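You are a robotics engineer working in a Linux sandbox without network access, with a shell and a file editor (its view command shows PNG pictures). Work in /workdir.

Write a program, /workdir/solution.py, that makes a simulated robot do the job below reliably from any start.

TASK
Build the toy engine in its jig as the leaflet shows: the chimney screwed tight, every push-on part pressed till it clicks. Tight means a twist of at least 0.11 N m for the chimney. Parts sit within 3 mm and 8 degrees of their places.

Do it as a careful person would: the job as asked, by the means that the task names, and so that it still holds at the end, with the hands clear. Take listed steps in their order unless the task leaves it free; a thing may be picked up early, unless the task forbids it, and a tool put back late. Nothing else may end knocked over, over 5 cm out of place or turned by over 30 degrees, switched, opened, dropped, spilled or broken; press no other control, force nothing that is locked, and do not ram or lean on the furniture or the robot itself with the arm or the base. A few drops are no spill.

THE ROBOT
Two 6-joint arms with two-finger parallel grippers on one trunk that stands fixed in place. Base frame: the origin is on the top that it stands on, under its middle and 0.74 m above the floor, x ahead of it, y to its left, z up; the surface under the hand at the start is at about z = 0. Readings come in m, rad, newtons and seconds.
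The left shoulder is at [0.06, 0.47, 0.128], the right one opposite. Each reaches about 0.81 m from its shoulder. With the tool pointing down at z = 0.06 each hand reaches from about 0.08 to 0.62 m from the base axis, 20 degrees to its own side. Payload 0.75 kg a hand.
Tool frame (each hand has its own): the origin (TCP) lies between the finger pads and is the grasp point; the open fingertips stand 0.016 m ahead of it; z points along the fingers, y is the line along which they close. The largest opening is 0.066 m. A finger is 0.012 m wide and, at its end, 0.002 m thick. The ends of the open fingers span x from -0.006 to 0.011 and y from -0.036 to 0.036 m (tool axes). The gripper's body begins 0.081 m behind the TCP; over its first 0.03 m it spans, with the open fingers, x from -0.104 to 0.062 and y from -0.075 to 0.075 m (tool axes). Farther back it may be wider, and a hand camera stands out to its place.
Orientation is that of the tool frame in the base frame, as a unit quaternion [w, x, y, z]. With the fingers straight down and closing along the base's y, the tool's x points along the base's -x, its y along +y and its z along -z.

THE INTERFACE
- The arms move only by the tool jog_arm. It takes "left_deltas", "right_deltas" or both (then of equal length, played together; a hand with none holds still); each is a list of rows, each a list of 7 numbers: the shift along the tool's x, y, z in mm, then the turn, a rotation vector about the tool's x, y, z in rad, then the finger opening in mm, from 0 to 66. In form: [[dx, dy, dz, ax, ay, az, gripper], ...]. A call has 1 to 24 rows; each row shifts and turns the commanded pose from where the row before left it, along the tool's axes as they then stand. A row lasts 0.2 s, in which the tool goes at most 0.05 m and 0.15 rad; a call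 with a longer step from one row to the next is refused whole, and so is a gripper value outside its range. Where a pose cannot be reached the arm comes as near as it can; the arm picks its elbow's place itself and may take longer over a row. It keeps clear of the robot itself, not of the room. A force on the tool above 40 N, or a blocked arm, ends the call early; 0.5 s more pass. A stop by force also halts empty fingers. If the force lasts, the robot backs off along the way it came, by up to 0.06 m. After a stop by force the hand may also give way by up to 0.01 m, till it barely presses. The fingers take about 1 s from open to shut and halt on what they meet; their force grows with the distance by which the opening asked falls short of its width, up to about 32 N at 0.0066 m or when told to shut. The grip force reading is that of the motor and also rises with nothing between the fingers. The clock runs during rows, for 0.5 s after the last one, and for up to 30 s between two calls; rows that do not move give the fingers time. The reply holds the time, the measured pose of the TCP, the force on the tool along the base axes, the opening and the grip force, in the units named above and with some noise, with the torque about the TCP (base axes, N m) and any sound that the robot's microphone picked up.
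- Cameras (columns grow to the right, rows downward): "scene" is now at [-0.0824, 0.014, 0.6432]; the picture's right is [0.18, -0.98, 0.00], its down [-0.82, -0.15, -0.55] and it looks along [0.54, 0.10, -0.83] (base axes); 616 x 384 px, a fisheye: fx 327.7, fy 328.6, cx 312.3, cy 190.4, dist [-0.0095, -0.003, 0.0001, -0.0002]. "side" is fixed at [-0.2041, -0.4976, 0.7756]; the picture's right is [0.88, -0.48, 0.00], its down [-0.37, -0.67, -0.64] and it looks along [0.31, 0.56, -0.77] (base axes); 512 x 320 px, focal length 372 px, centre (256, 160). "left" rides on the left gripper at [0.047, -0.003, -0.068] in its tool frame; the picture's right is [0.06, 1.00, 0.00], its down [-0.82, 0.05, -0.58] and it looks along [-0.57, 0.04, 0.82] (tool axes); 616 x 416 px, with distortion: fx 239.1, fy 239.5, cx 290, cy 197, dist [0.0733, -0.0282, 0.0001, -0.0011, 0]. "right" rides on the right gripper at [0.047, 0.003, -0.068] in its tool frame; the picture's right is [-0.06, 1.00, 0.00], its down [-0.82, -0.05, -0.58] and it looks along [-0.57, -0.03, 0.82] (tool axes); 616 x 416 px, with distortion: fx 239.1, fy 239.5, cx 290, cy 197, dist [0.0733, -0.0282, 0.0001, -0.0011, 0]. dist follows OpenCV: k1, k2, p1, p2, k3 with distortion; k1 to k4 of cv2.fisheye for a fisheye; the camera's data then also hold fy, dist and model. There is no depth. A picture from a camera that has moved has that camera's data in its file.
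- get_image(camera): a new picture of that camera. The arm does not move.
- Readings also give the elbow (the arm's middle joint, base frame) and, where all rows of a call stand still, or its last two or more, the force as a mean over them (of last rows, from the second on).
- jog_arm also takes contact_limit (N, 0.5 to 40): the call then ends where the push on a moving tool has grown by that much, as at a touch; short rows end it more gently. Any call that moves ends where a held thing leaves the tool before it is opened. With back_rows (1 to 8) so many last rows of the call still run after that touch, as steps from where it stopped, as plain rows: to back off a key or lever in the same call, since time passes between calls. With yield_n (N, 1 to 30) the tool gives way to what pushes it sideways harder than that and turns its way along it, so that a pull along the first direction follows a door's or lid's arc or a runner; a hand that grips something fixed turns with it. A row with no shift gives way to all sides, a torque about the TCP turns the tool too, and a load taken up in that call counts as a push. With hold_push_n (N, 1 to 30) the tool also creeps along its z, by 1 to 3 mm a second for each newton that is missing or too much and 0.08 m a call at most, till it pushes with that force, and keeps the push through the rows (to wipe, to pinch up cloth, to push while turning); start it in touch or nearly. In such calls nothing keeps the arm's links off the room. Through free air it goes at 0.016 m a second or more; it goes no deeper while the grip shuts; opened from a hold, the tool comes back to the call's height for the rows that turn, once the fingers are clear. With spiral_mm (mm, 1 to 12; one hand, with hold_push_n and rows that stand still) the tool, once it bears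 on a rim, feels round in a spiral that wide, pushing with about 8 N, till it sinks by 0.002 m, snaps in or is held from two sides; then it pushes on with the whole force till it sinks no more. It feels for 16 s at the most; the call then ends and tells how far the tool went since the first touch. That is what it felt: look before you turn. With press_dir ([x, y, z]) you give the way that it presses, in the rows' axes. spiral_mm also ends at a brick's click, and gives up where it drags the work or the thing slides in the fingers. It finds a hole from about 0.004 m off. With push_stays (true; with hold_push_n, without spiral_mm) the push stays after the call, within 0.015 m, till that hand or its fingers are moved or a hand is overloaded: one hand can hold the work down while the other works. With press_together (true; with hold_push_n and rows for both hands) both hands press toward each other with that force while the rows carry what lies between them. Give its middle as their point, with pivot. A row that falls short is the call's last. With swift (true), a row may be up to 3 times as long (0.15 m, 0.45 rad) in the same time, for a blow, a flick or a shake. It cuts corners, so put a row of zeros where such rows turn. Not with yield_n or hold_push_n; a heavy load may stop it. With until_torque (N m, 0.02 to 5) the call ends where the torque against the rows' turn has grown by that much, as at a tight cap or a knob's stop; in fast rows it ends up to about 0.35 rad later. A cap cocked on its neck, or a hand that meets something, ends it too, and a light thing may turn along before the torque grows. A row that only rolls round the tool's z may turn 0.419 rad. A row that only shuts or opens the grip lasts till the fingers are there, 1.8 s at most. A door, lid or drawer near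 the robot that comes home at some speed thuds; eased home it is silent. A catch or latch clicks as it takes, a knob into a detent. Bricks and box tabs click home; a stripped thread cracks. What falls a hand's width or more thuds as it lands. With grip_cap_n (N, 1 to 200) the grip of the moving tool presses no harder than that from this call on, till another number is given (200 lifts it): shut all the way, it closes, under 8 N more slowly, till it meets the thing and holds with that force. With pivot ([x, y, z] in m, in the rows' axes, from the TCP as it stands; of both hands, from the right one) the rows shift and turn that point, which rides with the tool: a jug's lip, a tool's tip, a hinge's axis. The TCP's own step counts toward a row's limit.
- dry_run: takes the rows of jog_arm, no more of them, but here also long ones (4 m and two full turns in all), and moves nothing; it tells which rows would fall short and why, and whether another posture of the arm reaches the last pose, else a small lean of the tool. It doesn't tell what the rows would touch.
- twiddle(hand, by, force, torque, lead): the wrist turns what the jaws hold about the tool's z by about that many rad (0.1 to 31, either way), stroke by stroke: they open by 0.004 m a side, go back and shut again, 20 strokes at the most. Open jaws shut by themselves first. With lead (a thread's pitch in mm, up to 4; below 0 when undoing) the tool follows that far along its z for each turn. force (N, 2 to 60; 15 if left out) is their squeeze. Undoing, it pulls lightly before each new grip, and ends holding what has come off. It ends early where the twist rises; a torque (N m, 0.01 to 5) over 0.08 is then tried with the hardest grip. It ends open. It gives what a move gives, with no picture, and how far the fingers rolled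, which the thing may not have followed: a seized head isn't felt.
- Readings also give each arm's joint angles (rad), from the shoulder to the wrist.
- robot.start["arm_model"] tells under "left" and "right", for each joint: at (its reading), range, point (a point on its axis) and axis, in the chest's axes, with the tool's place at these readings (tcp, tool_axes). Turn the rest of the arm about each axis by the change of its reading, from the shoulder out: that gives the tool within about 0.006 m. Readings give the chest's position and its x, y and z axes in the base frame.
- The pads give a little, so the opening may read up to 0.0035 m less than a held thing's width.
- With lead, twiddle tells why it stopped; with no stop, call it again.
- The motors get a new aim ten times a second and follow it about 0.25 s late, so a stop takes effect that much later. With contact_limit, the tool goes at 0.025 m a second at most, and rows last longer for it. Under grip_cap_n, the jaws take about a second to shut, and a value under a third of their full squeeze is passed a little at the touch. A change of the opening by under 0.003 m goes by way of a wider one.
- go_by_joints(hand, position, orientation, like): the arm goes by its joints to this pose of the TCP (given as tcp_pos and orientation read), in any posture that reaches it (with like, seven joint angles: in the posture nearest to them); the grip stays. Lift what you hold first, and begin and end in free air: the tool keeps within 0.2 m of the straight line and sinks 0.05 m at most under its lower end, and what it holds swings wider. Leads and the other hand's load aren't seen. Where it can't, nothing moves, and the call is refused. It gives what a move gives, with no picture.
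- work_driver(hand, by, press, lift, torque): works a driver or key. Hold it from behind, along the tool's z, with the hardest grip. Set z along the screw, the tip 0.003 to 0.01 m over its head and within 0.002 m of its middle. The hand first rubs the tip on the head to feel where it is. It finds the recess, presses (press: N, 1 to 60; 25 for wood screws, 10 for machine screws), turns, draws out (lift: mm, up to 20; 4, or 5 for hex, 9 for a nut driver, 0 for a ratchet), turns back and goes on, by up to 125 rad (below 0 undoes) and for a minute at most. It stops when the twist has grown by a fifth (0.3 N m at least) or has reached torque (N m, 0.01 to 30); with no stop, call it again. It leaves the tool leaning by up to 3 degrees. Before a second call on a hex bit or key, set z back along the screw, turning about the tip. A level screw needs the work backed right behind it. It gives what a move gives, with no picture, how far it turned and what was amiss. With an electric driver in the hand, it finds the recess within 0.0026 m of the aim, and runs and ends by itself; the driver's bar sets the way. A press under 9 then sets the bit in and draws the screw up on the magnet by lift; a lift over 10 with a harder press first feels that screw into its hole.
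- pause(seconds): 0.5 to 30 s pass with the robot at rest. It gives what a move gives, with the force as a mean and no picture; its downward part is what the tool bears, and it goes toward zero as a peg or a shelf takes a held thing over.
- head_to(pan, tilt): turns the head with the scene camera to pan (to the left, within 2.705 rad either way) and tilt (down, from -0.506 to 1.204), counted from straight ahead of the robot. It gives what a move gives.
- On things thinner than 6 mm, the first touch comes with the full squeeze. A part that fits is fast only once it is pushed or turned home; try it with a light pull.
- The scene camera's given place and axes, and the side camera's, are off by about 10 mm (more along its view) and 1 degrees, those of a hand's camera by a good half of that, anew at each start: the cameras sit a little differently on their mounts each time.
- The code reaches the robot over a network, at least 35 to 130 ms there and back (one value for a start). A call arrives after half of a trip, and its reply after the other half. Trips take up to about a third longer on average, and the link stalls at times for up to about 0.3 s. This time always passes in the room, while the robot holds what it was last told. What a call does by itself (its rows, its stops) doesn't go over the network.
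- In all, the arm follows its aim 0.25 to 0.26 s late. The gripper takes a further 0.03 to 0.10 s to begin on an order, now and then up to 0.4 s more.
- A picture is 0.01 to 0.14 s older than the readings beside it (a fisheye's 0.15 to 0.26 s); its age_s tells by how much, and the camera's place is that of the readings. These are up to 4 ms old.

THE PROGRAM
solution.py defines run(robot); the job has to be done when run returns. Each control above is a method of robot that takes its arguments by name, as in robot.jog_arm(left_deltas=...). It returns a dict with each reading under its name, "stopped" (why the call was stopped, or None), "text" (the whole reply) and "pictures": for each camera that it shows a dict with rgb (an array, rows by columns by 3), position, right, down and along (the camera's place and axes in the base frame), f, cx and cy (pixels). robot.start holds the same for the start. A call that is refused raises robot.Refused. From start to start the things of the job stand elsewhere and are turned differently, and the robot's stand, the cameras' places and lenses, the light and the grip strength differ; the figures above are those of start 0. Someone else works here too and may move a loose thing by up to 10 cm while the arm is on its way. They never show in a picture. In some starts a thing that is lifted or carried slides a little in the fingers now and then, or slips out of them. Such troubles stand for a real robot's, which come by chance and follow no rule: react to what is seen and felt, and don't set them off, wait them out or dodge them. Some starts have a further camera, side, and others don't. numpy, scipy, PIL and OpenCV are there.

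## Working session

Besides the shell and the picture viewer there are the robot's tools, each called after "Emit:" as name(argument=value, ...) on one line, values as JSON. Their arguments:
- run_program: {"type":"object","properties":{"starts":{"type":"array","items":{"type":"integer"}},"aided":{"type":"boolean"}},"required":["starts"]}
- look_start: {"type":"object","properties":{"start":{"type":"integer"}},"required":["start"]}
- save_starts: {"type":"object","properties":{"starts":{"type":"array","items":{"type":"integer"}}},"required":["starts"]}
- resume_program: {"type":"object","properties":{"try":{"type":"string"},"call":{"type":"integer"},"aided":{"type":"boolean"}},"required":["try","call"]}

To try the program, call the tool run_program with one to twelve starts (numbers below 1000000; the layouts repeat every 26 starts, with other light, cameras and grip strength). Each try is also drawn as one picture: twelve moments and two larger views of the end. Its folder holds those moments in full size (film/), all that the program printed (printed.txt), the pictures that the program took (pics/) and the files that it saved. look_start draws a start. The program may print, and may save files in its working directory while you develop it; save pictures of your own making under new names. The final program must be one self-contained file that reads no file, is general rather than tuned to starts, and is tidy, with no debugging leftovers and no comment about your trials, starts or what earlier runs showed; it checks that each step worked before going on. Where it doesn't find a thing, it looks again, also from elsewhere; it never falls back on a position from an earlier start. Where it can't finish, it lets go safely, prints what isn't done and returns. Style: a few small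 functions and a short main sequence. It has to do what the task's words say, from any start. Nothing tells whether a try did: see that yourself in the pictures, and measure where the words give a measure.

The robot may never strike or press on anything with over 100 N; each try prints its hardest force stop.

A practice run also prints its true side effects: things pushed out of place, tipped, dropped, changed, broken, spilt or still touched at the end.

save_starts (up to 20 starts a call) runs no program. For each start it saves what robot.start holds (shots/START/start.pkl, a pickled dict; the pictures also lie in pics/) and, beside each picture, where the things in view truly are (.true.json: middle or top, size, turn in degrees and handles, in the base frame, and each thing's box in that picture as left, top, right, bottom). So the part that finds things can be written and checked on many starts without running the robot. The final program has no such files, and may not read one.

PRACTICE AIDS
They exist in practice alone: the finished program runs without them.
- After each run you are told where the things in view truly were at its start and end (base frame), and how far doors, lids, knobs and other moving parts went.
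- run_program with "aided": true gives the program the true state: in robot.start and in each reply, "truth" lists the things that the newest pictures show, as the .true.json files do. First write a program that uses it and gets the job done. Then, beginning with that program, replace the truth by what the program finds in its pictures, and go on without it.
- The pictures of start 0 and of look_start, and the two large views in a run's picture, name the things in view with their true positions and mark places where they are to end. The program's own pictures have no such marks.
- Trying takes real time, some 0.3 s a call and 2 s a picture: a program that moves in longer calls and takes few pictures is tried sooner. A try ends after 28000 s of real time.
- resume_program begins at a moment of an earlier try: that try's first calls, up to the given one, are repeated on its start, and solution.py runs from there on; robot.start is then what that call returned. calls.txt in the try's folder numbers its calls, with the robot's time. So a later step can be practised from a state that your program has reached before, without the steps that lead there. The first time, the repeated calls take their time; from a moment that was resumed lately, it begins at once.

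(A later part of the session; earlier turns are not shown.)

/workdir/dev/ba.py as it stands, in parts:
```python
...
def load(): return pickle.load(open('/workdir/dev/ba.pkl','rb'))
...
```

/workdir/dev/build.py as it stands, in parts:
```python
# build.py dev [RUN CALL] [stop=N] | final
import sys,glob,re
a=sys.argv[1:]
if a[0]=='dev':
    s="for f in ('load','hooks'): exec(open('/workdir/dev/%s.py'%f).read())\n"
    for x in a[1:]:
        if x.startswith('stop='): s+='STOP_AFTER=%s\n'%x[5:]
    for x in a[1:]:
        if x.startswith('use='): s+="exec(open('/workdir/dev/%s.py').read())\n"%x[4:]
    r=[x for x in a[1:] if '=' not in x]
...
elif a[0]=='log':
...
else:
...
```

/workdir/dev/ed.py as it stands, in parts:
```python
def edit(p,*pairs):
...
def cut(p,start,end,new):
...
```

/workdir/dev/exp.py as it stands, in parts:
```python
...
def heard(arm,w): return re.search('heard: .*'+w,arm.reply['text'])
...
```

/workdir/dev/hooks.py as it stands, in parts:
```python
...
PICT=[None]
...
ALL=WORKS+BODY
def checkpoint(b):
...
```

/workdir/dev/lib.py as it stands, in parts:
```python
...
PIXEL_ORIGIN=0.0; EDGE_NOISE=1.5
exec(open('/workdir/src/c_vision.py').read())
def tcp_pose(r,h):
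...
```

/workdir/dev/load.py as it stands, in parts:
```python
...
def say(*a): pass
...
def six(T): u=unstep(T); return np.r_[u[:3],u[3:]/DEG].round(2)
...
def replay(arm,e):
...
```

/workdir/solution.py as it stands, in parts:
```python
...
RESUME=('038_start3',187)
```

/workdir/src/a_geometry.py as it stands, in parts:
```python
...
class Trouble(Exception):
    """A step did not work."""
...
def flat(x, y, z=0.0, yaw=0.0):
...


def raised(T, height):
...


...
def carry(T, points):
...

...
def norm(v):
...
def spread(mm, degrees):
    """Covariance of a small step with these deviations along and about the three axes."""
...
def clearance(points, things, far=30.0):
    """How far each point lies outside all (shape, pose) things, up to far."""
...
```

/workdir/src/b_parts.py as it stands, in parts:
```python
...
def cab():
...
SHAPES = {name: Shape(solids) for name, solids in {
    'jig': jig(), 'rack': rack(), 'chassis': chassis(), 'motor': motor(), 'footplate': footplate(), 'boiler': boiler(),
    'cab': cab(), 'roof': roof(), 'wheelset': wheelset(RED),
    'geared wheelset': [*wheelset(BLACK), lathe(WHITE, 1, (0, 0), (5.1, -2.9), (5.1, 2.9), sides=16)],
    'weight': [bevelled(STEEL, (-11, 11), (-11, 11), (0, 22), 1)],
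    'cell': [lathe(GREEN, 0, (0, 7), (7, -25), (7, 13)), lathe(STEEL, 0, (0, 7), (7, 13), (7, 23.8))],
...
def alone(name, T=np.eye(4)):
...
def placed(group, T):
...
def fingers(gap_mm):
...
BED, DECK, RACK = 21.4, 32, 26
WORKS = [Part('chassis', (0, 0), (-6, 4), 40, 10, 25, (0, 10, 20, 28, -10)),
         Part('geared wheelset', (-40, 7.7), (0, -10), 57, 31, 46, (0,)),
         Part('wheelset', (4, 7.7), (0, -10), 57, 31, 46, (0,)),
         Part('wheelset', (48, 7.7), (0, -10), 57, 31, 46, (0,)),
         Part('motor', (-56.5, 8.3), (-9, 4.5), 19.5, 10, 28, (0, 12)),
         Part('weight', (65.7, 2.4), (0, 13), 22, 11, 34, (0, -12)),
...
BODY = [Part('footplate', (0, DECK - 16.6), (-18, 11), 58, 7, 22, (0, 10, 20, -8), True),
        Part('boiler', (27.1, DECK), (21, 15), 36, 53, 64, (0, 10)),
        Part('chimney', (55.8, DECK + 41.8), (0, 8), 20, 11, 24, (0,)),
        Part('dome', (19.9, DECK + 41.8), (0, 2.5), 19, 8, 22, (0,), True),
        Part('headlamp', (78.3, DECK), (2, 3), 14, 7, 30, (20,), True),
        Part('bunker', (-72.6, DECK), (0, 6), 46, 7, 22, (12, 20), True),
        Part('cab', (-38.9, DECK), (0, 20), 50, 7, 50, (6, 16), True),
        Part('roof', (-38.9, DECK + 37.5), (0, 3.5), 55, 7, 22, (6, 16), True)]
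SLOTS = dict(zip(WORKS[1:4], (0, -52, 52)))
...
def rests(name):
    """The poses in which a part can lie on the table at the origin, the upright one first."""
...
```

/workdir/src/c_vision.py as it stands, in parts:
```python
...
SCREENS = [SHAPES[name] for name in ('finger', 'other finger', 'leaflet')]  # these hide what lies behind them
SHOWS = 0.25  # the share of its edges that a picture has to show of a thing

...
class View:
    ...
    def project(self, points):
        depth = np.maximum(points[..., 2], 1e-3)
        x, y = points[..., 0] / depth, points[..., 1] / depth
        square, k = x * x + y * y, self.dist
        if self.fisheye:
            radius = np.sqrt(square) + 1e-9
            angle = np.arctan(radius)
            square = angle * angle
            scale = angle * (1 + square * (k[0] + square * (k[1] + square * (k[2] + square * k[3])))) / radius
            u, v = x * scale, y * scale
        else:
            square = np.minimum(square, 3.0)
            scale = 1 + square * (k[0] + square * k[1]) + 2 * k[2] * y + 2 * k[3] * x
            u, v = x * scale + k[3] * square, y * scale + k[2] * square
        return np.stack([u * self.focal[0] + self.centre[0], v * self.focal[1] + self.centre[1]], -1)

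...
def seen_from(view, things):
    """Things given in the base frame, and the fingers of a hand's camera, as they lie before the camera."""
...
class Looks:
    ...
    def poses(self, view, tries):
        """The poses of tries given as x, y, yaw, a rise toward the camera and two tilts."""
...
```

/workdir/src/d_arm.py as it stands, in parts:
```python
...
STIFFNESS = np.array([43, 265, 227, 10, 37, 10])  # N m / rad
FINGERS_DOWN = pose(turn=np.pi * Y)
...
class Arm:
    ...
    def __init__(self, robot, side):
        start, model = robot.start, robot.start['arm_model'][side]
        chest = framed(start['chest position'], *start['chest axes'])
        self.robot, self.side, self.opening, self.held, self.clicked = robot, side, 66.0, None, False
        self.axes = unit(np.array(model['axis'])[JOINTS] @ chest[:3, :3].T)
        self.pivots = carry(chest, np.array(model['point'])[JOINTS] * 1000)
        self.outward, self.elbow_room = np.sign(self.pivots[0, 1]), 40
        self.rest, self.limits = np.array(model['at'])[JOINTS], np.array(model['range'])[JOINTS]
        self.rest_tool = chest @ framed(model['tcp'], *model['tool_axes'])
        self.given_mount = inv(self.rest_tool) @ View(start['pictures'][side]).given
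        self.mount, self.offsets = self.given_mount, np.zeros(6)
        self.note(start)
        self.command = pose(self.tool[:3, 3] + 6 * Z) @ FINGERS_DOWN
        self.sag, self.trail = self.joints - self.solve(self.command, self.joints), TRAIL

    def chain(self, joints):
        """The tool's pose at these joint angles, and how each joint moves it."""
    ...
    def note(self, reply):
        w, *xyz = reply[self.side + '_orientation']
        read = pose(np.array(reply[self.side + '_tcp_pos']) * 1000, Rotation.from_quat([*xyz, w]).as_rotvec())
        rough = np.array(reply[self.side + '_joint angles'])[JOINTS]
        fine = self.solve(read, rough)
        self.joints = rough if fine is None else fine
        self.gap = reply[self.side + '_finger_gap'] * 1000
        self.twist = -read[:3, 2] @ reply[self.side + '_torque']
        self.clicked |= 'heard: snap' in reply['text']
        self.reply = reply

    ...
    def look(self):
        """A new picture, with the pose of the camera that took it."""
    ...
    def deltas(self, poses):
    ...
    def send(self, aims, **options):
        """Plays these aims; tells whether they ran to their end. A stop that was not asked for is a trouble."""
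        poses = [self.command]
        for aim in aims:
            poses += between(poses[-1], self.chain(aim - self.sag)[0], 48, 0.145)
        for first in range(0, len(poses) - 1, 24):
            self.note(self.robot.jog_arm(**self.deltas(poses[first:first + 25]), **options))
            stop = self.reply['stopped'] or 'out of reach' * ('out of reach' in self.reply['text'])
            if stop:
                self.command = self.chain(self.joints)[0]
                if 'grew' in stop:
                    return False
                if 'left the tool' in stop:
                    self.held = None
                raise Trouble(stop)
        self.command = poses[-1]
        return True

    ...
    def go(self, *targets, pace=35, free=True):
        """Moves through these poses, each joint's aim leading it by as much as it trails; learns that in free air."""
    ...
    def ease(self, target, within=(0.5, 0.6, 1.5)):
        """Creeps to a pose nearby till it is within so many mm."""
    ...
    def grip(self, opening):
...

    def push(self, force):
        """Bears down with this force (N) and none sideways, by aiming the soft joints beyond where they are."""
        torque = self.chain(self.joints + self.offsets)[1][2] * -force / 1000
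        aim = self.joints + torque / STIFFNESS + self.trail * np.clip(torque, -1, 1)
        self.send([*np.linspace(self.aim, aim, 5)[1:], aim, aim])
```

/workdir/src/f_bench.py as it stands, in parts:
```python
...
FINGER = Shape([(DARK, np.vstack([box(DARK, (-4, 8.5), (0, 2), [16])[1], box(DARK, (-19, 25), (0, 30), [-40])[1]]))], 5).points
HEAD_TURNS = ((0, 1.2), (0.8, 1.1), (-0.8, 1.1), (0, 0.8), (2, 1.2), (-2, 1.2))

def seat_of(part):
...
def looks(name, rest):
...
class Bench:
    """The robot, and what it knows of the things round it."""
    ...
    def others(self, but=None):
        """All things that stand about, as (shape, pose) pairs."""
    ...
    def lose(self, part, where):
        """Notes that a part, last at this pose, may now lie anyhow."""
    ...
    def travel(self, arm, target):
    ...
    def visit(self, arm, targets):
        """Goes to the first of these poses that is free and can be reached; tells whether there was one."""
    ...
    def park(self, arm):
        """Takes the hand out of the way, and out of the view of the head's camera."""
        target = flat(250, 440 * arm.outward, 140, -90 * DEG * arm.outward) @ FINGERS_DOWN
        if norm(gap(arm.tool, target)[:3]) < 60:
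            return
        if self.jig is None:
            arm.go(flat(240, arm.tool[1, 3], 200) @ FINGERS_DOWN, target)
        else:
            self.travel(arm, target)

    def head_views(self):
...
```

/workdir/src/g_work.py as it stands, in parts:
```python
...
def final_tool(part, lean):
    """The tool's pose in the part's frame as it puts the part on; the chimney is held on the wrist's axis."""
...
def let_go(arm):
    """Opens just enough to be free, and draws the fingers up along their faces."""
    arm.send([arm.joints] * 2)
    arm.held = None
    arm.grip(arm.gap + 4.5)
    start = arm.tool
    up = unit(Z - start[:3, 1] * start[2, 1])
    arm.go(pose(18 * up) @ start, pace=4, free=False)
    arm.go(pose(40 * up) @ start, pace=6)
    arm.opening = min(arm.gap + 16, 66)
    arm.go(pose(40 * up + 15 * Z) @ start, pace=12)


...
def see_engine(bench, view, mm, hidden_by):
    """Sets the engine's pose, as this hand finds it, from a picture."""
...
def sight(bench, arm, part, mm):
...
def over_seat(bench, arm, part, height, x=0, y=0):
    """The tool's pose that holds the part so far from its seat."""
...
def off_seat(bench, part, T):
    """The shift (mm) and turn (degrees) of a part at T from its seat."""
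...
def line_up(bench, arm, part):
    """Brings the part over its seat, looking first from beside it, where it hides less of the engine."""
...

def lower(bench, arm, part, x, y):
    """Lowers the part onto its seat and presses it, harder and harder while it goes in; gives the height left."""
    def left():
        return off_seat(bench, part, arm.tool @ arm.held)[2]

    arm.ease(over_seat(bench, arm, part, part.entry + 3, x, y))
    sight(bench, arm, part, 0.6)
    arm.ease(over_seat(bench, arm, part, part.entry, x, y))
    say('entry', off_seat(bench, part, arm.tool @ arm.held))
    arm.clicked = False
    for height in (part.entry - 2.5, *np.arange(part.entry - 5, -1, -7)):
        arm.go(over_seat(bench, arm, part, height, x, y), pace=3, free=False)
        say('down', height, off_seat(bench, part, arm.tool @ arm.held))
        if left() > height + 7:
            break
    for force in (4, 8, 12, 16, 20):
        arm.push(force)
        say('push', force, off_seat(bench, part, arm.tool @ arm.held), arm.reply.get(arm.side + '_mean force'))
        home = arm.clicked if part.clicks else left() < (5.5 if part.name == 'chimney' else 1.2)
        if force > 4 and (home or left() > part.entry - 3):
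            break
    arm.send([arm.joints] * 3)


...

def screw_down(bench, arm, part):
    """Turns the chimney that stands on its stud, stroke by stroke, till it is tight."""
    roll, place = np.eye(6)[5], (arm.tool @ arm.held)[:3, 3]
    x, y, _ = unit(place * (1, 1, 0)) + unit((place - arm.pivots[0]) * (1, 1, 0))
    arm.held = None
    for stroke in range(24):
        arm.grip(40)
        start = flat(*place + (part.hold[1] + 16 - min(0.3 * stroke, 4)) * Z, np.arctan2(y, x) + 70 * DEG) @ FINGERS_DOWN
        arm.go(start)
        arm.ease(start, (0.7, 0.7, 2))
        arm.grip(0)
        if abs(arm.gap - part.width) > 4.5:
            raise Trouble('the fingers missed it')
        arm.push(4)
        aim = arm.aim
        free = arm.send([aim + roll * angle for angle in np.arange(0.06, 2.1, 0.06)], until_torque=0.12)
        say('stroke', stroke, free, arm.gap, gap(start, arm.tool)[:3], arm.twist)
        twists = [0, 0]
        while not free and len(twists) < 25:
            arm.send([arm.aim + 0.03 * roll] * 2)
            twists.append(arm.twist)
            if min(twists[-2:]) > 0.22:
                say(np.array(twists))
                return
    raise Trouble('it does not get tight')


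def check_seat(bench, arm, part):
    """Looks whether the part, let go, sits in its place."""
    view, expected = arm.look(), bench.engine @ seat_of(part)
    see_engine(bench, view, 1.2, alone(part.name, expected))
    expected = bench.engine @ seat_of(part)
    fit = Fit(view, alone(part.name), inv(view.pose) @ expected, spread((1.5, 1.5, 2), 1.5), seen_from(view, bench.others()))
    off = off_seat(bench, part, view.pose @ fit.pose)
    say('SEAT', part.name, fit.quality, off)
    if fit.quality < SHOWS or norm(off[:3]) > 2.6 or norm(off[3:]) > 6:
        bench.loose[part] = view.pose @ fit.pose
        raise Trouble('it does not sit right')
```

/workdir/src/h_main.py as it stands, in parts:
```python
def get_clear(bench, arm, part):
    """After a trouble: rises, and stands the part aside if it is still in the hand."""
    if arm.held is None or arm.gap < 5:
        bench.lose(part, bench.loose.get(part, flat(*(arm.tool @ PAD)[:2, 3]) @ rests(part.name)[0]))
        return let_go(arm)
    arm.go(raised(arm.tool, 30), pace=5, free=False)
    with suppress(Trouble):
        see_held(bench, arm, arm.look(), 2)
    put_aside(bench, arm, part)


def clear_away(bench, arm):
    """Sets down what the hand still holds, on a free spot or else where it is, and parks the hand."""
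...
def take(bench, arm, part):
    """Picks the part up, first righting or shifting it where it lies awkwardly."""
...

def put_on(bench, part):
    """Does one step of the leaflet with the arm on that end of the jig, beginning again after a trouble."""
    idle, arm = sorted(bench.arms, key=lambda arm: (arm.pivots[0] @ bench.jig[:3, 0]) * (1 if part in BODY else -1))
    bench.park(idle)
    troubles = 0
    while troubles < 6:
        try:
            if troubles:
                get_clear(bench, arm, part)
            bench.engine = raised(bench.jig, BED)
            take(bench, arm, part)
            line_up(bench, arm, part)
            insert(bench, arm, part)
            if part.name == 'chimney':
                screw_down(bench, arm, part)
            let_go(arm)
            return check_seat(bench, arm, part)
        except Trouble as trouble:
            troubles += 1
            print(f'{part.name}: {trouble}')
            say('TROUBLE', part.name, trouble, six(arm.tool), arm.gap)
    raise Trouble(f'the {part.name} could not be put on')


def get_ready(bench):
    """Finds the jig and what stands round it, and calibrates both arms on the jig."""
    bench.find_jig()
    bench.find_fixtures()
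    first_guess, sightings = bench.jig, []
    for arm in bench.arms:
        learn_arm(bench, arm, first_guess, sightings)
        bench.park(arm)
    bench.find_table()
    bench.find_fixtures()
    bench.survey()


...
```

```bash
cd /workdir; cp -r src dev/src_old4; cat > /tmp/e.py <<'EOF'
exec(open('dev/ed.py').read())
edit('src/c_vision.py',("depth = np.maximum(points[..., 2], 1e-3)","depth = np.maximum(points[..., 2], 1)"),("SHOWS = 0.25","SHOWS = 0.22"))
edit('src/b_parts.py',("(-38.9, DECK + 37.5), (0, 3.5), 55, 7, 22,","(-38.9, DECK + 38.4), (0, 3.5), 55, 7, 22,"))
edit('src/d_arm.py',
("self.robot, self.side, self.opening, self.held, self.clicked = robot, side, 66.0, None, False",
 "self.robot, self.side, self.opening, self.held = robot, side, 66.0, None\n        self.snaps = self.pops = 0  # how often it has heard a joint take, and come loose"),
("        self.clicked |= 'heard: snap' in reply['text']\n",
 "        heard = reply['text'].partition('heard:')[2].partition('\\n')[0]\n        self.snaps, self.pops = self.snaps + heard.count('snap'), self.pops + heard.count('pop')\n"),
("""            self.note(self.robot.jog_arm(**self.deltas(poses[first:first + 25]), **options))
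""","""            try:
                self.note(self.robot.jog_arm(**self.deltas(poses[first:first + 25]), **options))
            except self.robot.Refused as refusal:
                raise Trouble(refusal) from None
"""),
('''    def push(self, force):
        """Bears down with this force (N) and none sideways, by aiming the soft joints beyond where they are."""
        torque = self.chain(self.joints + self.offsets)[1][2] * -force / 1000
        aim = self.joints + torque / STIFFNESS + self.trail * np.clip(torque, -1, 1)
        self.send([*np.linspace(self.aim, aim, 5)[1:], aim, aim])
''','''    def torques(self, force):
        """The joint torques that bear down with this force (N), and with none sideways."""
        return self.chain(self.joints + self.offsets)[1][2] * -force / 1000

    def push(self, force):
        """Bears down by aiming the soft joints beyond where they are."""
        aim = self.joints + self.torques(force) / STIFFNESS + self.trail * np.clip(self.torques(force), -1, 1)
        self.send([*np.linspace(self.aim, aim, 5)[1:], aim, aim])

    def relax(self):
        self.send([self.joints] * 3)
'''))
edit('src/f_bench.py',
('''        target = flat(250, 440 * arm.outward, 140, -90 * DEG * arm.outward) @ FINGERS_DOWN
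        if norm(gap(arm.tool, target)[:3]) < 60:
            return
        if self.jig is None:
            arm.go(flat(240, arm.tool[1, 3], 200) @ FINGERS_DOWN, target)
        else:
            self.travel(arm, target)
''','''        targets = [flat(x, y * arm.outward, z, -90 * DEG * arm.outward) @ FINGERS_DOWN for x, y, z in PARKING]
        if self.jig is None and norm(gap(arm.tool, targets[0])[:3]) > 40:
            arm.go(flat(240, arm.tool[1, 3], 200) @ FINGERS_DOWN, targets[0])
        if min(norm(gap(arm.tool, target)[:3]) for target in targets) > 40:
            self.visit(arm, targets)

    def loose_joints(self):
        """How many of the push-on parts that are on have not clicked, or have popped since."""
        return sum(part.clicks for part in WORKS + BODY if part not in self.todo) - sum(arm.snaps - arm.pops for arm in self.arms)
'''),
("HEAD_TURNS =","PARKING = ((290, 440, 140), (240, 440, 140), (330, 400, 160), (300, 300, 200))\nHEAD_TURNS ="))
edit('src/g_work.py',
("    arm.send([arm.joints] * 2)\n    arm.held = None\n","    arm.relax()\n    arm.held = None\n"))
cut('src/g_work.py','def lower(','def screw_down','''def check_hold(bench, arm, part):
    """The fingers have to clear the engine when the part is home."""
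    points = [carry(T, shape.points) for shape, T in placed(fingers(part.width), seat_of(part) @ inv(arm.held))]
    say('hold', clearance(np.vstack(points), bench.built + alone('jig', flat(0, 0, -BED))).min())
    if clearance(np.vstack(points), bench.built + alone('jig', flat(0, 0, -BED))).min() < 0.6:
        raise Trouble('it has slid in the fingers')


def aim_at_seat(bench, arm, part, x=0, y=0):
    """Brings the part to just above where it may first touch."""
    arm.ease(over_seat(bench, arm, part, part.entry + 3, x, y))
    sight(bench, arm, part, 0.6)
    check_hold(bench, arm, part)
    arm.ease(over_seat(bench, arm, part, part.entry, x, y))
    say('entry', off_seat(bench, part, arm.tool @ arm.held))


def lower(bench, arm, part, x, y):
    """Lowers the part onto its seat and presses it, harder and harder while it goes in."""
    def left():
        return off_seat(bench, part, arm.tool @ arm.held)[2]

    joints = bench.loose_joints()
    for height in (part.entry - 2.5, *np.arange(part.entry - 5, -1, -7)):
        arm.go(over_seat(bench, arm, part, height, x, y), pace=3, free=False)
        say('down', height, off_seat(bench, part, arm.tool @ arm.held))
        if left() > height + 7:
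            break
    for force in (4, 8, 12, 16, 20):
        if bench.loose_joints() < joints:
            break
        arm.push(force)
        say('push', force, off_seat(bench, part, arm.tool @ arm.held), arm.reply.get(arm.side + '_mean force'))
        home = not part.clicks and left() < (5.5 if part.name == 'chimney' else 1.2)
        if force > 4 and (home or left() > part.entry - 3):
            break
    arm.relax()


def insert(bench, arm, part):
    """Tries till the part is home, each time lifting it and aiming a little elsewhere."""
    snaps = arm.snaps
    for x, y in ((0, 0), (0, 0), (0.8, 0), (-0.8, 0), (0, 0.8), (0, -0.8)):
        aim_at_seat(bench, arm, part, x, y)
        lower(bench, arm, part, x, y)
        if part.clicks and arm.snaps > snaps:
            return
        sight(bench, arm, part, 1.2)
        off = off_seat(bench, part, arm.tool @ arm.held)
        say('relaxed', off)
        if not part.clicks and norm(off[:2]) < 2.6 and off[2] < (7 if part.name == 'chimney' else 3.2):
            return
        arm.go(raised(arm.tool, part.entry + 8 - off[2]), pace=4, free=False)
    raise Trouble('it does not go in')


def press_roof(bench, arm, part):
    """Lets the roof drop in and presses it with the shut fingertips, no harder than it takes: more would loosen the cab."""
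    aim_at_seat(bench, arm, part)
    arm.go(over_seat(bench, arm, part, 4.5), pace=3, free=False)
    say('release', off_seat(bench, part, arm.tool @ arm.held))
    let_go(arm)
    bench.loose[part], snaps = bench.engine @ seat_of(part), arm.snaps
    top = raised(bench.loose[part] @ final_tool(part, 0), SHAPES[part.name].corners[:, 2].max() - part.hold[1])
    arm.grip(0)
    arm.go(raised(top, 20), pace=8)
    arm.ease(raised(top, 5), (1, 1, 1))
    arm.go(raised(top, 3), pace=2, free=False)
    for _ in range(20):
        if arm.snaps == snaps:
            arm.send([arm.aim + arm.torques(0.7) / STIFFNESS] * 3)
            say('tip', gap(top, arm.tool)[:3], arm.reply.get(arm.side + '_mean force'))
    arm.relax()
    arm.go(raised(top, 40), pace=6, free=False)
    if arm.snaps == snaps:
        raise Trouble('it does not click')


def press_again(bench, arm, part, lean):
    """Takes hold of a part where it sits, and presses it till it clicks once more."""
    arm.opening, joints = 66, bench.loose_joints()
    tool = seat_of(part) @ final_tool(part, lean)
    bench.travel(arm, bench.engine @ tool @ flat(0, 0, -80))
    see_engine(bench, arm.look(), 2, [])
    arm.go(bench.engine @ tool @ flat(0, 0, -2), pace=6)
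    arm.ease(bench.engine @ tool)
    arm.grip(0)
    for force in (4, 8, 12):
        if bench.loose_joints() == joints:
            arm.push(force)
            say('again', force, gap(bench.engine @ tool, arm.tool)[:3], arm.reply.get(arm.side + '_mean force'))
    arm.relax()
    arm.grip(66)
    arm.go(arm.tool @ flat(0, 0, -80), pace=6, free=False)


''')
EOF
python /tmp/e.py; cat dev/ed.py; cat dev/drop.py
```

```text
def edit(p,*pairs):
    p='/workdir/'+p; s=open(p).read()
    for a,b in pairs:
        assert s.count(a)==1,(p,a[:60],s.count(a))
        s=s.replace(a,b)
    open(p,'w').write(s)
def cut(p,start,end,new):
    p='/workdir/'+p; s=open(p).read(); i=s.index(start); j=s.index(end,i) if end else len(s)
    open(p,'w').write(s[:i]+new+s[j:])
# practice harness: let parts fall on purpose and record pictures of them (aided)
SEED=int(os.getcwd().split('start')[-1]); RNG=np.random.default_rng(SEED); RECS=[]
def let_fall(bench,arm,part):
    mode=RNG.integers(2)
    T=over_seat(bench,arm,part,part.hover+8); way=bench.plan(arm,T)
    poses=[P for a,b in zip([arm.tool,*way],way) for P in between(a,b,10,.1)]
    P=poses[int(len(poses)*RNG.uniform(0,1)**1.7)]
    if mode:
        for _ in range(30):
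            Q=raised(turned(P,np.r_[RNG.normal(0,.4,2),RNG.normal(0,.3)]),RNG.uniform(0,20))
            if tilt_of(Q@FINGERS_DOWN)<1.1 and bench.room(arm,[Q],66)[0]>12 and arm.strain([Q])[0]<20 and arm.allows([P,Q]): P=Q; break
    bench.travel(arm,P); say('FALL',part.name,six(arm.tool@arm.held))
    where=arm.tool@arm.held; arm.held=None; arm.grip(min(arm.gap+20,66)); arm.go(raised(arm.tool,15))
    return where
def collect(bench,part):
    idle, arm = sorted(bench.arms, key=lambda arm: (arm.pivots[0] @ bench.jig[:3, 0]) * (1 if part in BODY else -1))
    bench.park(idle); bench.engine=raised(bench.jig,BED)
    try:
        pick(bench,arm,part); where=let_fall(bench,arm,part)
        rec=dict(name=part.name,index=ALL.index(part),where=where,views=[],others=pack(bench.others()),jig=bench.jig)
        def keep(v): v.rec.update(pose=v.pose,fingers=pack(v.fingers)); rec['views'].append({k:x for k,x in v.rec.items() if k!='fits'})
        p=where[:3,3]*(1,1,0)
        if bench.visit(arm,[viewpoint(arm,p,250,0,b,c) for b,c in((0,0),(0,15),(15,0),(-15,15),(20,25))]): keep(arm.look())
        keep(next(bench.head_views()))
        names={k for k,v in TRUE.items() if v==part.name}
        tr=[t for t in (PICT[0]['things'] if isinstance(PICT[0],dict) else PICT[0]) if t['name'] in names]
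        known=[T[:3,3] for s,T in bench.others() if s is SHAPES[part.name]]
        t=max(tr,key=lambda t:min([norm(np.array(t['centre'])*1000-k) for k in known]+[999])); rec['truth']=t; say('TRUTH',t)
        p=np.array(t['centre'])*1000
        if bench.visit(arm,[viewpoint(arm,p,165,0,b,c) for b,c in((0,0),(0,15),(15,0),(-15,15),(20,25))]): keep(arm.look())
        RECS.append(rec); pickle.dump(RECS,open('drops.pkl','wb'))
        bench.fixtures+=alone(part.name,pose(p-middle_of(part.name),t['yaw']*DEG*Z))
    except (Trouble,ValueError) as e:
        say('TROUBLE',part.name,e)
        with suppress(Trouble): let_go(arm)
def _run(robot):
    bench=Bench(robot); get_ready(bench); bench.engine=raised(bench.jig,BED); bench.survey(ALL[0])
    order=[ALL[i] for i in RNG.permutation(7)]+[ALL[7+i] for i in RNG.permutation(8)]
    for part in order:
        bench.todo.remove(part); bench.todo.insert(0,part); collect(bench,part); bench.todo.remove(part); bench.loose.pop(part,0); dump()
```

```bash
cd /workdir; cat > /tmp/e.py <<'EOF'
exec(open('dev/ed.py').read())
edit('src/g_work.py',
('''        aim_at_seat(bench, arm, part, x, y)
        lower(bench, arm, part, x, y)
''','''        aim_at_seat(bench, arm, part, x, y)
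        if part.name == 'roof':  # it drops in by itself, and is pressed afterwards
            return arm.go(over_seat(bench, arm, part, 4.5), pace=3, free=False)
        lower(bench, arm, part, x, y)
'''),
('''    roll, place = np.eye(6)[5], (arm.tool @ arm.held)[:3, 3]
''','''    roll, place = np.eye(6)[5], (bench.engine @ seat_of(part))[:3, 3]
'''),
("(part.hold[1] + 16 - min(0.3 * stroke, 4))","(part.hold[1] + 21 - min(0.3 * stroke, 4))"))
cut('src/g_work.py','def press_roof','def screw_down','''def press_lightly(bench, arm, part):
    """Presses the roof with the shut fingertips, no harder than it takes to click: more would loosen the cab."""
    top = raised(bench.engine @ seat_of(part) @ final_tool(part, 0), SHAPES[part.name].corners[:, 2].max() - part.hold[1])
    snaps = arm.snaps
    arm.grip(0)
    arm.go(raised(top, 20), pace=8)
    arm.ease(raised(top, 5), (1, 1, 1))
    arm.go(raised(top, 3), pace=2, free=False)
    for _ in range(20):
        if arm.snaps == snaps:
            arm.send([arm.aim + arm.torques(0.7) / STIFFNESS] * 3)
            say('tip', gap(top, arm.tool)[:3], arm.reply.get(arm.side + '_mean force'))
    arm.relax()
    arm.go(raised(top, 40), pace=6, free=False)
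    arm.grip(66)


def press_again(bench, arm, part, lean):
    """Takes hold of a part where it sits, and presses it till it clicks."""
    arm.opening, joints = min(part.width + 14, 66), bench.loose_joints()
    tool = seat_of(part) @ final_tool(part, lean)
    bench.travel(arm, bench.engine @ tool @ flat(0, 0, -80))
    see_engine(bench, arm.look(), 2, alone(part.name, bench.engine @ seat_of(part)) * (part in bench.todo))
    arm.go(bench.engine @ tool @ flat(0, 0, -3), pace=6)
    arm.ease(bench.engine @ tool @ flat(0, 0, -1))
    arm.grip(0)
    for force in (4, 8, 12, 16):
        if bench.loose_joints() == joints:
            arm.push(force)
            say('again', force, gap(bench.engine @ tool, arm.tool)[:3], arm.reply.get(arm.side + '_mean force'))
    arm.relax()
    arm.grip(part.width + 14)
    arm.go(arm.tool @ flat(0, 0, -80), pace=6, free=False)


''')
cut('src/g_work.py','def check_seat',None,'''def sits(bench, arm, part, height=0):
    """Looks whether the part, let go, sits in its place, or about so high over it."""
    view = arm.look()
    see_engine(bench, view, 1.2, alone(part.name, bench.engine @ seat_of(part)))
    expected = raised(bench.engine @ seat_of(part), height)
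    fit = Fit(view, alone(part.name), inv(view.pose) @ expected, spread((1.5, 1.5, 2), 1.5), seen_from(view, bench.others(part)))
    shift, turn = norm(gap(expected, view.pose @ fit.pose).reshape(2, 3))
    say('SEAT', part.name, fit.quality, off_seat(bench, part, view.pose @ fit.pose))
    if fit.quality > SHOWS:
        bench.lose(part, view.pose @ fit.pose)
    return fit.quality > 0.38 and shift < 2.6 + height / 2 and turn < 6 * DEG
''')
edit('src/h_main.py',
('''        bench.lose(part, bench.loose.get(part, flat(*(arm.tool @ PAD)[:2, 3]) @ rests(part.name)[0]))
''','''        bench.lose(part, bench.loose.get(part, flat(*(arm.tool @ PAD)[:2, 3]) @ rests(part.name)[0]))
'''))
cut('src/h_main.py','def put_on','def get_ready','''def landed(bench, arm, part):
    """Whether a part that was lost over its seat has come to sit there."""
    seat = bench.engine @ seat_of(part)
    return (part not in bench.loose and norm(gap(bench.fallen[part], seat)[:2]) < 40
            and bench.visit(arm, [raised(seat @ final_tool(part, lean), 55) for lean in part.leans])
            and sits(bench, arm, part, 2.5 * (part.name == 'chimney')))


def fasten(bench, arm, part, clicked):
    """Screws or presses the part that is in its place, and checks it by its click or its looks."""
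    if part.name == 'chimney':
        screw_down(bench, arm, part)
    if arm.opening == 0:
        let_go(arm)
    if part.name == 'roof' and not clicked():
        press_lightly(bench, arm, part)
    elif part.clicks and not clicked():
        press_again(bench, arm, part, part.leans[0])
    if not (clicked() if part.clicks else sits(bench, arm, part)):
        raise Trouble('it does not sit right')


def put_on(bench, part):
    """Does one step of the leaflet with the arm on that end of the jig, beginning again after a trouble."""
    def clicked():
        return part.clicks and arm.snaps > snaps

    arm = bench.work_with(front=part in BODY)
    snaps = arm.snaps
    for attempt in range(8):
        try:
            if attempt and not clicked():
                get_clear(bench, arm, part)
            if not (attempt and (clicked() or landed(bench, arm, part))):
                take(bench, arm, part)
                line_up(bench, arm, part)
                insert(bench, arm, part)
            return fasten(bench, arm, part, clicked)
        except Trouble as trouble:
            print(f'{part.name}: {trouble}')
            say('TROUBLE', part.name, trouble, six(arm.tool), arm.gap)
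    raise Trouble(f'the {part.name} could not be put on')


def mend(bench):
    """After a pop: presses the parts that carry others once more, from behind and so under the roof's eaves."""
    for part, lean in ((BODY[6]._replace(hold=(-13, 8)), -40), (BODY[0]._replace(hold=(-10, 11)), 0)):
        if bench.loose_joints() > 0 and all(part.name != other.name for other in bench.todo):
            with suppress(Trouble):
                press_again(bench, bench.work_with(front=False), part, lean)


''')
edit('src/h_main.py',
('''            bench.todo.remove(part)
        print('The engine is built.')
''','''            bench.todo.remove(part)
            mend(bench)
        print('A push-on part has come loose.' if bench.loose_joints() > 0 else 'The engine is built.')
'''))
edit('src/f_bench.py',
('''    def loose_joints(self):''','''    def work_with(self, front):
        """Gives the arm on that end of the jig, and parks the other."""
        idle, arm = sorted(self.arms, key=lambda arm: (arm.pivots[0] @ self.jig[:3, 0]) * (1 if front else -1))
        self.park(idle)
        self.engine = raised(self.jig, BED)
        return arm

    def loose_joints(self):'''))
EOF
python /tmp/e.py; python - <<'EOF'
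exec(open('/workdir/dev/load.py').read())
EOF
```

```text
(no output)
```

```bash
cd /workdir; cat > /tmp/e.py <<'EOF'
exec(open('dev/ed.py').read())
edit('src/g_work.py',('''    if fit.quality > SHOWS:
        bench.lose(part, view.pose @ fit.pose)
''',''))
edit('src/h_main.py',('''sits(bench, arm, part)):
        raise''','''sits(bench, arm, part)):
        bench.loose[part] = bench.engine @ seat_of(part)
        raise'''))
EOF
python /tmp/e.py; cat > dev/exp.py <<'EOF'
# practice harness: chassis, footplate, bunker, cab, roof; then loosens the cab by over-pressing and mends it
def F(arm): return np.array(arm.reply.get(arm.side+'_mean force') or arm.reply[arm.side+'_wrist_force'])
def heights(bench,arm,tag):
    v=arm.look()
    tr={t['name']:t for t in (PICT[0]['things'] if isinstance(PICT[0],dict) else PICT[0])}
    say('TRUE',tag,[(n,tr[n]['foot_top_z'],tr[n].get('tilt')) for n in('blue cab','cab roof','red footplate') if n in tr],bench.loose_joints())
def _run(robot):
    bench=Bench(robot); get_ready(bench)
    if not RESUME:
        for part in (ALL[0],ALL[7],ALL[12],ALL[13],ALL[14]):
            bench.todo.remove(part); bench.todo.insert(0,part); checkpoint(bench); put_on(bench,part); bench.built+=alone(part.name,seat_of(part)); bench.todo.remove(part); mend(bench)
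        checkpoint(bench)
    part=ALL[14]; arm=bench.arms[1]; heights(bench,arm,'built')
    top = raised(bench.engine @ seat_of(part) @ final_tool(part, 0), SHAPES[part.name].corners[:, 2].max() - part.hold[1])
    arm.grip(0); arm.go(raised(top,20),pace=8); arm.ease(raised(top,4),(1,1,1)); arm.go(top,pace=3,free=False)
    for f in range(8,30,3):
        if bench.loose_joints()<1: arm.push(f); say('over',f,F(arm))
    arm.relax(); arm.go(raised(top,40),pace=6,free=False); arm.grip(66); heights(bench,arm,'popped')
    mend(bench); heights(bench,bench.arms[0],'mended')
    for arm in bench.arms: clear_away(bench,arm)
EOF
python dev/build.py dev use=exp
```

```text
(no output)
```

Emit:
run_program(starts=[2,24], aided=true)

```text
start 2: the program ran to its end; ended at 475 s after 297 calls; force stops 0; side effects: none; picture: runs/041_start2/film.png
truly, at the start (base frame, m): engine chassis middle [0.042, 0.286, 0.012], turned -69.0 degrees; geared wheelset middle [0.14, 0.26, 0.026], turned -90.0 degrees; plain wheelset middle [0.14, 0.312, 0.026], turned -90.0 degrees; plain wheelset middle [0.14, 0.208, 0.026], turned -90.0 degrees; engine motor middle [0.258, 0.2, 0.008], turned -78.0 degrees; ballast weight middle [0.21, 0.261, 0.011], turned -57.0 degrees; green boiler middle [0.086, -0.057, 0.025], turned -85.0 degrees; green cell middle [0.223, 0.336, 0.007], turned -119.0 degrees; red footplate middle [0.036, -0.231, 0.035], turned -114.0 degrees; chimney middle [0.218, -0.135, 0.015], turned -59.0 degrees; yellow dome middle [0.332, -0.196, 0.009], turned -84.0 degrees; headlamp middle [0.247, -0.244, 0.009], turned -107.0 degrees; blue cab middle [0.152, -0.197, 0.022], turned -116.0 degrees; cab roof middle [0.297, -0.108, 0.007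], turned -119.0 degrees; coal bunker middle [0.352, -0.246, 0.012], turned -118.0 degrees; engine leaflet middle [0.452, 0.103, 0.133], turned -91.0 degrees
truly, at the end (base frame, m): engine chassis middle [0.165, 0.026, 0.034], turned -90.0 degrees; geared wheelset middle [0.14, 0.26, 0.026], turned -90.0 degrees; plain wheelset middle [0.14, 0.312, 0.026], turned -90.0 degrees; plain wheelset middle [0.14, 0.208, 0.026], turned -90.0 degrees; engine motor middle [0.258, 0.2, 0.008], turned -78.0 degrees; ballast weight middle [0.21, 0.261, 0.011], turned -57.0 degrees; green boiler middle [0.086, -0.057, 0.025], turned -85.0 degrees; green cell middle [0.223, 0.336, 0.007], turned -119.0 degrees; red footplate middle [0.165, 0.02, 0.072], turned -90.0 degrees; chimney middle [0.218, -0.135, 0.015], turned -59.0 degrees; yellow dome middle [0.332, -0.196, 0.009], turned -84.0 degrees; headlamp middle [0.247, -0.244, 0.009], turned -107.0 degrees; blue cab middle [0.165, 0.059, 0.076], turned -90.0 degrees; cab roof middle [0.165, 0.059, 0.099], turned -90.0 degrees; coal bunker middle [0.165, 0.092, 0.066], turned -90.0 degrees; small parts carton middle [0.545, 0.48, 0.065], turned -84.0 degrees

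start 24: the program ran to its end; ended at 469 s after 307 calls; force stops 0; side effects: none; picture: runs/041_start24/film.png
truly, at the start (base frame, m): engine chassis middle [0.011, 0.179, 0.012], turned -94.0 degrees; geared wheelset middle [0.09, 0.21, 0.026], turned -90.0 degrees; plain wheelset middle [0.09, 0.262, 0.026], turned -90.0 degrees; plain wheelset middle [0.09, 0.158, 0.026], turned -90.0 degrees; engine motor middle [0.252, 0.009, 0.008], turned -93.0 degrees; ballast weight middle [0.273, 0.162, 0.011], turned -88.0 degrees; green boiler middle [0.017, -0.124, 0.025], turned -79.0 degrees; green cell middle [0.113, 0.334, 0.007], turned -72.0 degrees; red footplate middle [-0.003, -0.288, 0.035], turned -104.0 degrees; chimney middle [0.269, -0.156, 0.015], turned -93.0 degrees; yellow dome middle [0.131, -0.228, 0.009], turned -87.0 degrees; headlamp middle [0.151, -0.285, 0.009], turned -90.0 degrees; blue cab middle [0.206, -0.377, 0.022], turned -105.0 degrees; cab roof middle [0.265, -0.262, 0.007], turned -65.0 degrees; coal bunker middle [0.279, -0.336, 0.012], turned -127.0 degrees; small parts carton middle [0.495, 0.43, 0.065], turned -84.0 degrees
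truly, at the end (base frame, m): engine chassis middle [0.114, -0.024, 0.034], turned -90.0 degrees; geared wheelset middle [0.09, 0.21, 0.026], turned -90.0 degrees; plain wheelset middle [0.09, 0.262, 0.026], turned -90.0 degrees; plain wheelset middle [0.09, 0.158, 0.026], turned -90.0 degrees; engine motor middle [0.252, 0.009, 0.008], turned -93.0 degrees; ballast weight middle [0.273, 0.162, 0.011], turned -88.0 degrees; green boiler middle [0.017, -0.124, 0.025], turned -79.0 degrees; green cell middle [0.113, 0.334, 0.007], turned -72.0 degrees; red footplate middle [0.114, -0.031, 0.072], turned -90.0 degrees; chimney middle [0.269, -0.156, 0.015], turned -93.0 degrees; yellow dome middle [0.131, -0.228, 0.009], turned -87.0 degrees; headlamp middle [0.151, -0.285, 0.009], turned -90.0 degrees; blue cab middle [0.114, 0.008, 0.076], turned 90.0 degrees; cab roof middle [0.114, 0.008, 0.099], turned -90.0 degrees; coal bunker middle [0.115, 0.042, 0.066], turned -90.0 degrees; small parts carton middle [0.495, 0.43, 0.065], turned -84.0 degrees
```

```bash
cd /workdir; for s in 2 24; do echo == $s; awk '/CHECKPOINT before chassis/{p=1} p' runs/041_start$s/log.txt | grep -E "CHECK|hold|push|>>|SEAT|TROUBLE|TRUE|tip|over|again|END" | cut -c1-160; done
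```

```text
== 2
[68] CHECKPOINT before chassis real 132 cpu 46 sim 98
[90] hold 3.04
[94] push 4 [ 0.78 -0.51 3.28 -0.49 -0.19 0.09] [-0.31, 5.25, 1.94]
[95] push 8 [ 0.77 -0.2 0.55 -0.79 -0.18 0.18] [1.67, -3.26, 12.84]
[103] SEAT chassis 0.7 [ 0.52 -0.05 0.31 0.03 0.05 0.01]
[103] CHECKPOINT before footplate real 222 cpu 53 sim 172
[127] hold 8.94
[131] push 4 [ 0.19 -0.24 0.3 0.09 -0.08 -0.14] [-1.54, -7.48, 1.88]
[132]  >> jog_arm ['heard: snap']
[132] push 8 [-0.38 -0.26 -0.77 0.09 0.08 -0.13] [1.73, 6.08, 12.71]
[138] CHECKPOINT before bunker real 296 cpu 62 sim 228
[163] hold 4.35
[167]  >> jog_arm ['heard: snap']
[167] push 4 [ 0.49 -0.37 0.74 -0.21 -0.17 0.15] [-1.18, -4.34, 5.79]
[173] CHECKPOINT before cab real 372 cpu 69 sim 282
[197] hold 14.82
[201]  >> jog_arm ['heard: snap']
[201] push 4 [-0.38 0.28 0.02 0.05 0.07 -0. ] [0.75, 3.21, 10.86]
[207] CHECKPOINT before roof real 461 cpu 78 sim 335
[235] hold 2.48
[255] tip [-0.06 0.12 4.1 ] [0.76, 2.95, 3.19]
[256] tip [ 0.14 -0.39 1.72] [0.89, 3.36, 3.11]
[257] tip [-0.65 -0.18 0.84] [0.1, 0.01, 2.27]
[258] tip [-0.75 -0.27 0.46] [0.54, 1.63, 3.25]
[259]  >> jog_arm ['heard: snap']
[259] tip [-0.45 -0.38 -0.74] [1.43, 4.23, 5.62]
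[262] CHECKPOINT before geared wheelset real 557 cpu 85 sim 415
[263] TRUE built [('blue cab', [0.054, 0.098], 0 , ('cab roof', [0.092, 0.107], 0 , ('red footplate', [0.037, 0.106], 0 ] 0
[272] over 8 [-1.92 -7.62 9.16]
[273] over 11 [ 0.9 5.9 18.2]
[274] over 14 [ 1.68 8.98 21.74]
[275] over 17 [ 0.66 1.61 22.43]
[276] over 20 [ 2.33 10.29 29. ]
[277]  >> jog_arm ['heard: pop']
[277] over 23 [ 0.1 1.75 28.44]
[281] TRUE popped [('blue cab', [0.054, 0.098], 0 , ('cab roof', [0.092, 0.107], 0 , ('red footplate', [0.037, 0.106], 0 ] 1
[291]  >> jog_arm ['heard: snap']
[295] TRUE mended [('blue cab', [0.054, 0.098], 0 , ('cab roof', [0.092, 0.107], 0 , ('red footplate', [0.037, 0.106], 0 ] 0
[297] END real 628 cpu 89 sim 474 mem 301
== 24
[68] CHECKPOINT before chassis real 131 cpu 47 sim 95
[89] hold 3.36
[93] push 4 [ 0.29 0.63 4.82 0.02 -0.05 -0.03] [-0.08, 3.3, 4.32]
[94] push 8 [-0.33 0.3 0.53 -0.06 0.52 0.06] [0.92, -5.73, 13.5]
[102] SEAT chassis 0.63 [-0.62 0.03 0.08 -0.19 -0.22 -0.1 ]
[102] CHECKPOINT before footplate real 214 cpu 54 sim 167
[129] hold 8.96
[133] push 4 [-0.6 0.39 1.06 0.27 0.28 -0.28] [-0.19, -1.48, 1.45]
[134]  >> jog_arm ['heard: snap']
[134] push 8 [-0.76 0.41 -0.92 0.3 0.45 -0.52] [0.53, 4.32, 11.75]
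[140] CHECKPOINT before bunker real 295 cpu 63 sim 225
[167] hold 4.63
[172]  >> jog_arm ['heard: snap']
[172] push 4 [ 0.59 -0.48 0.91 -0.1 -0.16 -0.01] [0.42, 4.02, 4.83]
[178] CHECKPOINT before cab real 376 cpu 71 sim 281
[179]  >> dry_run ["right hand would fall short: row 10 (row 10: the arm would meet the robot's body; short by 0.006 m and 0.0 rad; another posture of the arm r
[180]  >> dry_run ["right hand would fall short: row 10 (row 10: the arm would meet the robot's body; short by 0.006 m and 0.0 rad; another posture of the arm r
[181]  >> dry_run ["right hand would fall short: row 10 (row 10: the arm would meet the robot's body; short by 0.006 m and 0.0 rad; another posture of the arm r
[182]  >> dry_run ["right hand would fall short: row 10 (row 10: the arm would meet the robot's body; short by 0.005 m and 0.0 rad; another posture of the arm r
[183]  >> dry_run ["right hand would fall short: row 9 (row 9: the arm would meet the robot's body; short by 0.007 m and 0.0 rad; another posture of the arm rea
[184]  >> dry_run ["right hand would fall short: row 9 (row 9: the arm would meet the robot's body; short by 0.006 m and 0.0 rad; another posture of the arm rea
[215] hold 14.98
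[219]  >> jog_arm ['heard: snap']
[219] push 4 [-0.03 -0.06 0.36 0. -0.27 -0.28] [-0.41, -3.06, 5.35]
[225] CHECKPOINT before roof real 490 cpu 80 sim 349
[251] hold 2.24
[267] tip [-0.25 -0.36 1.6 ] [0.31, 2.93, -2.47]
[268] tip [-0.15 -0.46 1.8 ] [0.07, 4.62, -1.01]
[269] tip [-0.25 -0.76 1.71] [1.09, 10.33, 0.98]
[270] tip [-0.45 -0.96 1.51] [-0.02, 3.26, -0.96]
[271] tip [-0.45 -1.06 1.51] [0.54, 6.6, 0.29]
[272] tip [-0.45 -1.16 1.51] [0.56, 6.31, 0.05]
[273] tip [-0.55 -1.47 1.41] [0.97, 7.94, 1.36]
[274] tip [-0.55 -1.47 1.41] [0.15, 2.75, 0.14]
[275] tip [-0.47 -2.56 1.54] [-0.23, -4.9, -2.23]
[276] tip [-0.57 -2.46 1.54] [0.04, -2.6, -0.37]
[277] tip [-0.57 -2.46 1.44] [0.21, 1.98, 1.59]
[278] tip [-0.86 -2.07 0.73] [0.61, 6.27, 4.16]
[279] tip [-0.86 -1.97 0.62] [0.15, 6.05, 4.38]
[280] tip [-0.86 -2.17 0.53] [-0.2, 0.25, 2.08]
[281] tip [-0.86 -2.27 0.53] [-0.28, -1.39, 2.18]
[282]  >> jog_arm ['heard: snap']
[282] tip [-0.87 -2.87 -0.25] [0.76, 4.37, 3.87]
[285] CHECKPOINT before geared wheelset real 588 cpu 87 sim 433
[286] TRUE built [('blue cab', [0.054, 0.098], 0 , ('cab roof', [0.092, 0.107], 0 , ('red footplate', [0.037, 0.106], 0 ] 0
[293] over 8 [ 0.93 0.71 14.98]
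[294] over 11 [ 0.24 -0.58 18.75]
[295] over 14 [ 0.04 -1.15 21.5 ]
[296] over 17 [ 0.49 1.27 26.92]
[297] over 20 [-0.09 0.06 29.41]
[298] over 23 [-0.6 -6.7 25.92]
[299] over 26 [-0.44 -4.3 31.81]
[300] over 29 [ 0.01 -4.01 35.52]
[304] TRUE popped [('blue cab', [0.054, 0.098], 0 , ('cab roof', [0.092, 0.107], 0 , ('red footplate', [0.037, 0.106], 0 ] 0
[305] TRUE mended [('blue cab', [0.054, 0.098], 0 , ('cab roof', [0.092, 0.107], 0 , ('red footplate', [0.037, 0.106], 0 ] 0
[307] END real 633 cpu 89 sim 469 mem 318
```

```bash
cd /workdir; sed -i 's/for _ in range(20):\n        if arm.snaps/XX/' src/g_work.py; python - <<'EOF'
exec(open('dev/ed.py').read())
edit('src/g_work.py',("    for _ in range(20):\n        if arm.snaps == snaps:","    for _ in range(26):\n        if arm.snaps == snaps:"))
EOF
python dev/build.py dev use=drop2 stop=7
```

```text
(no output)
```

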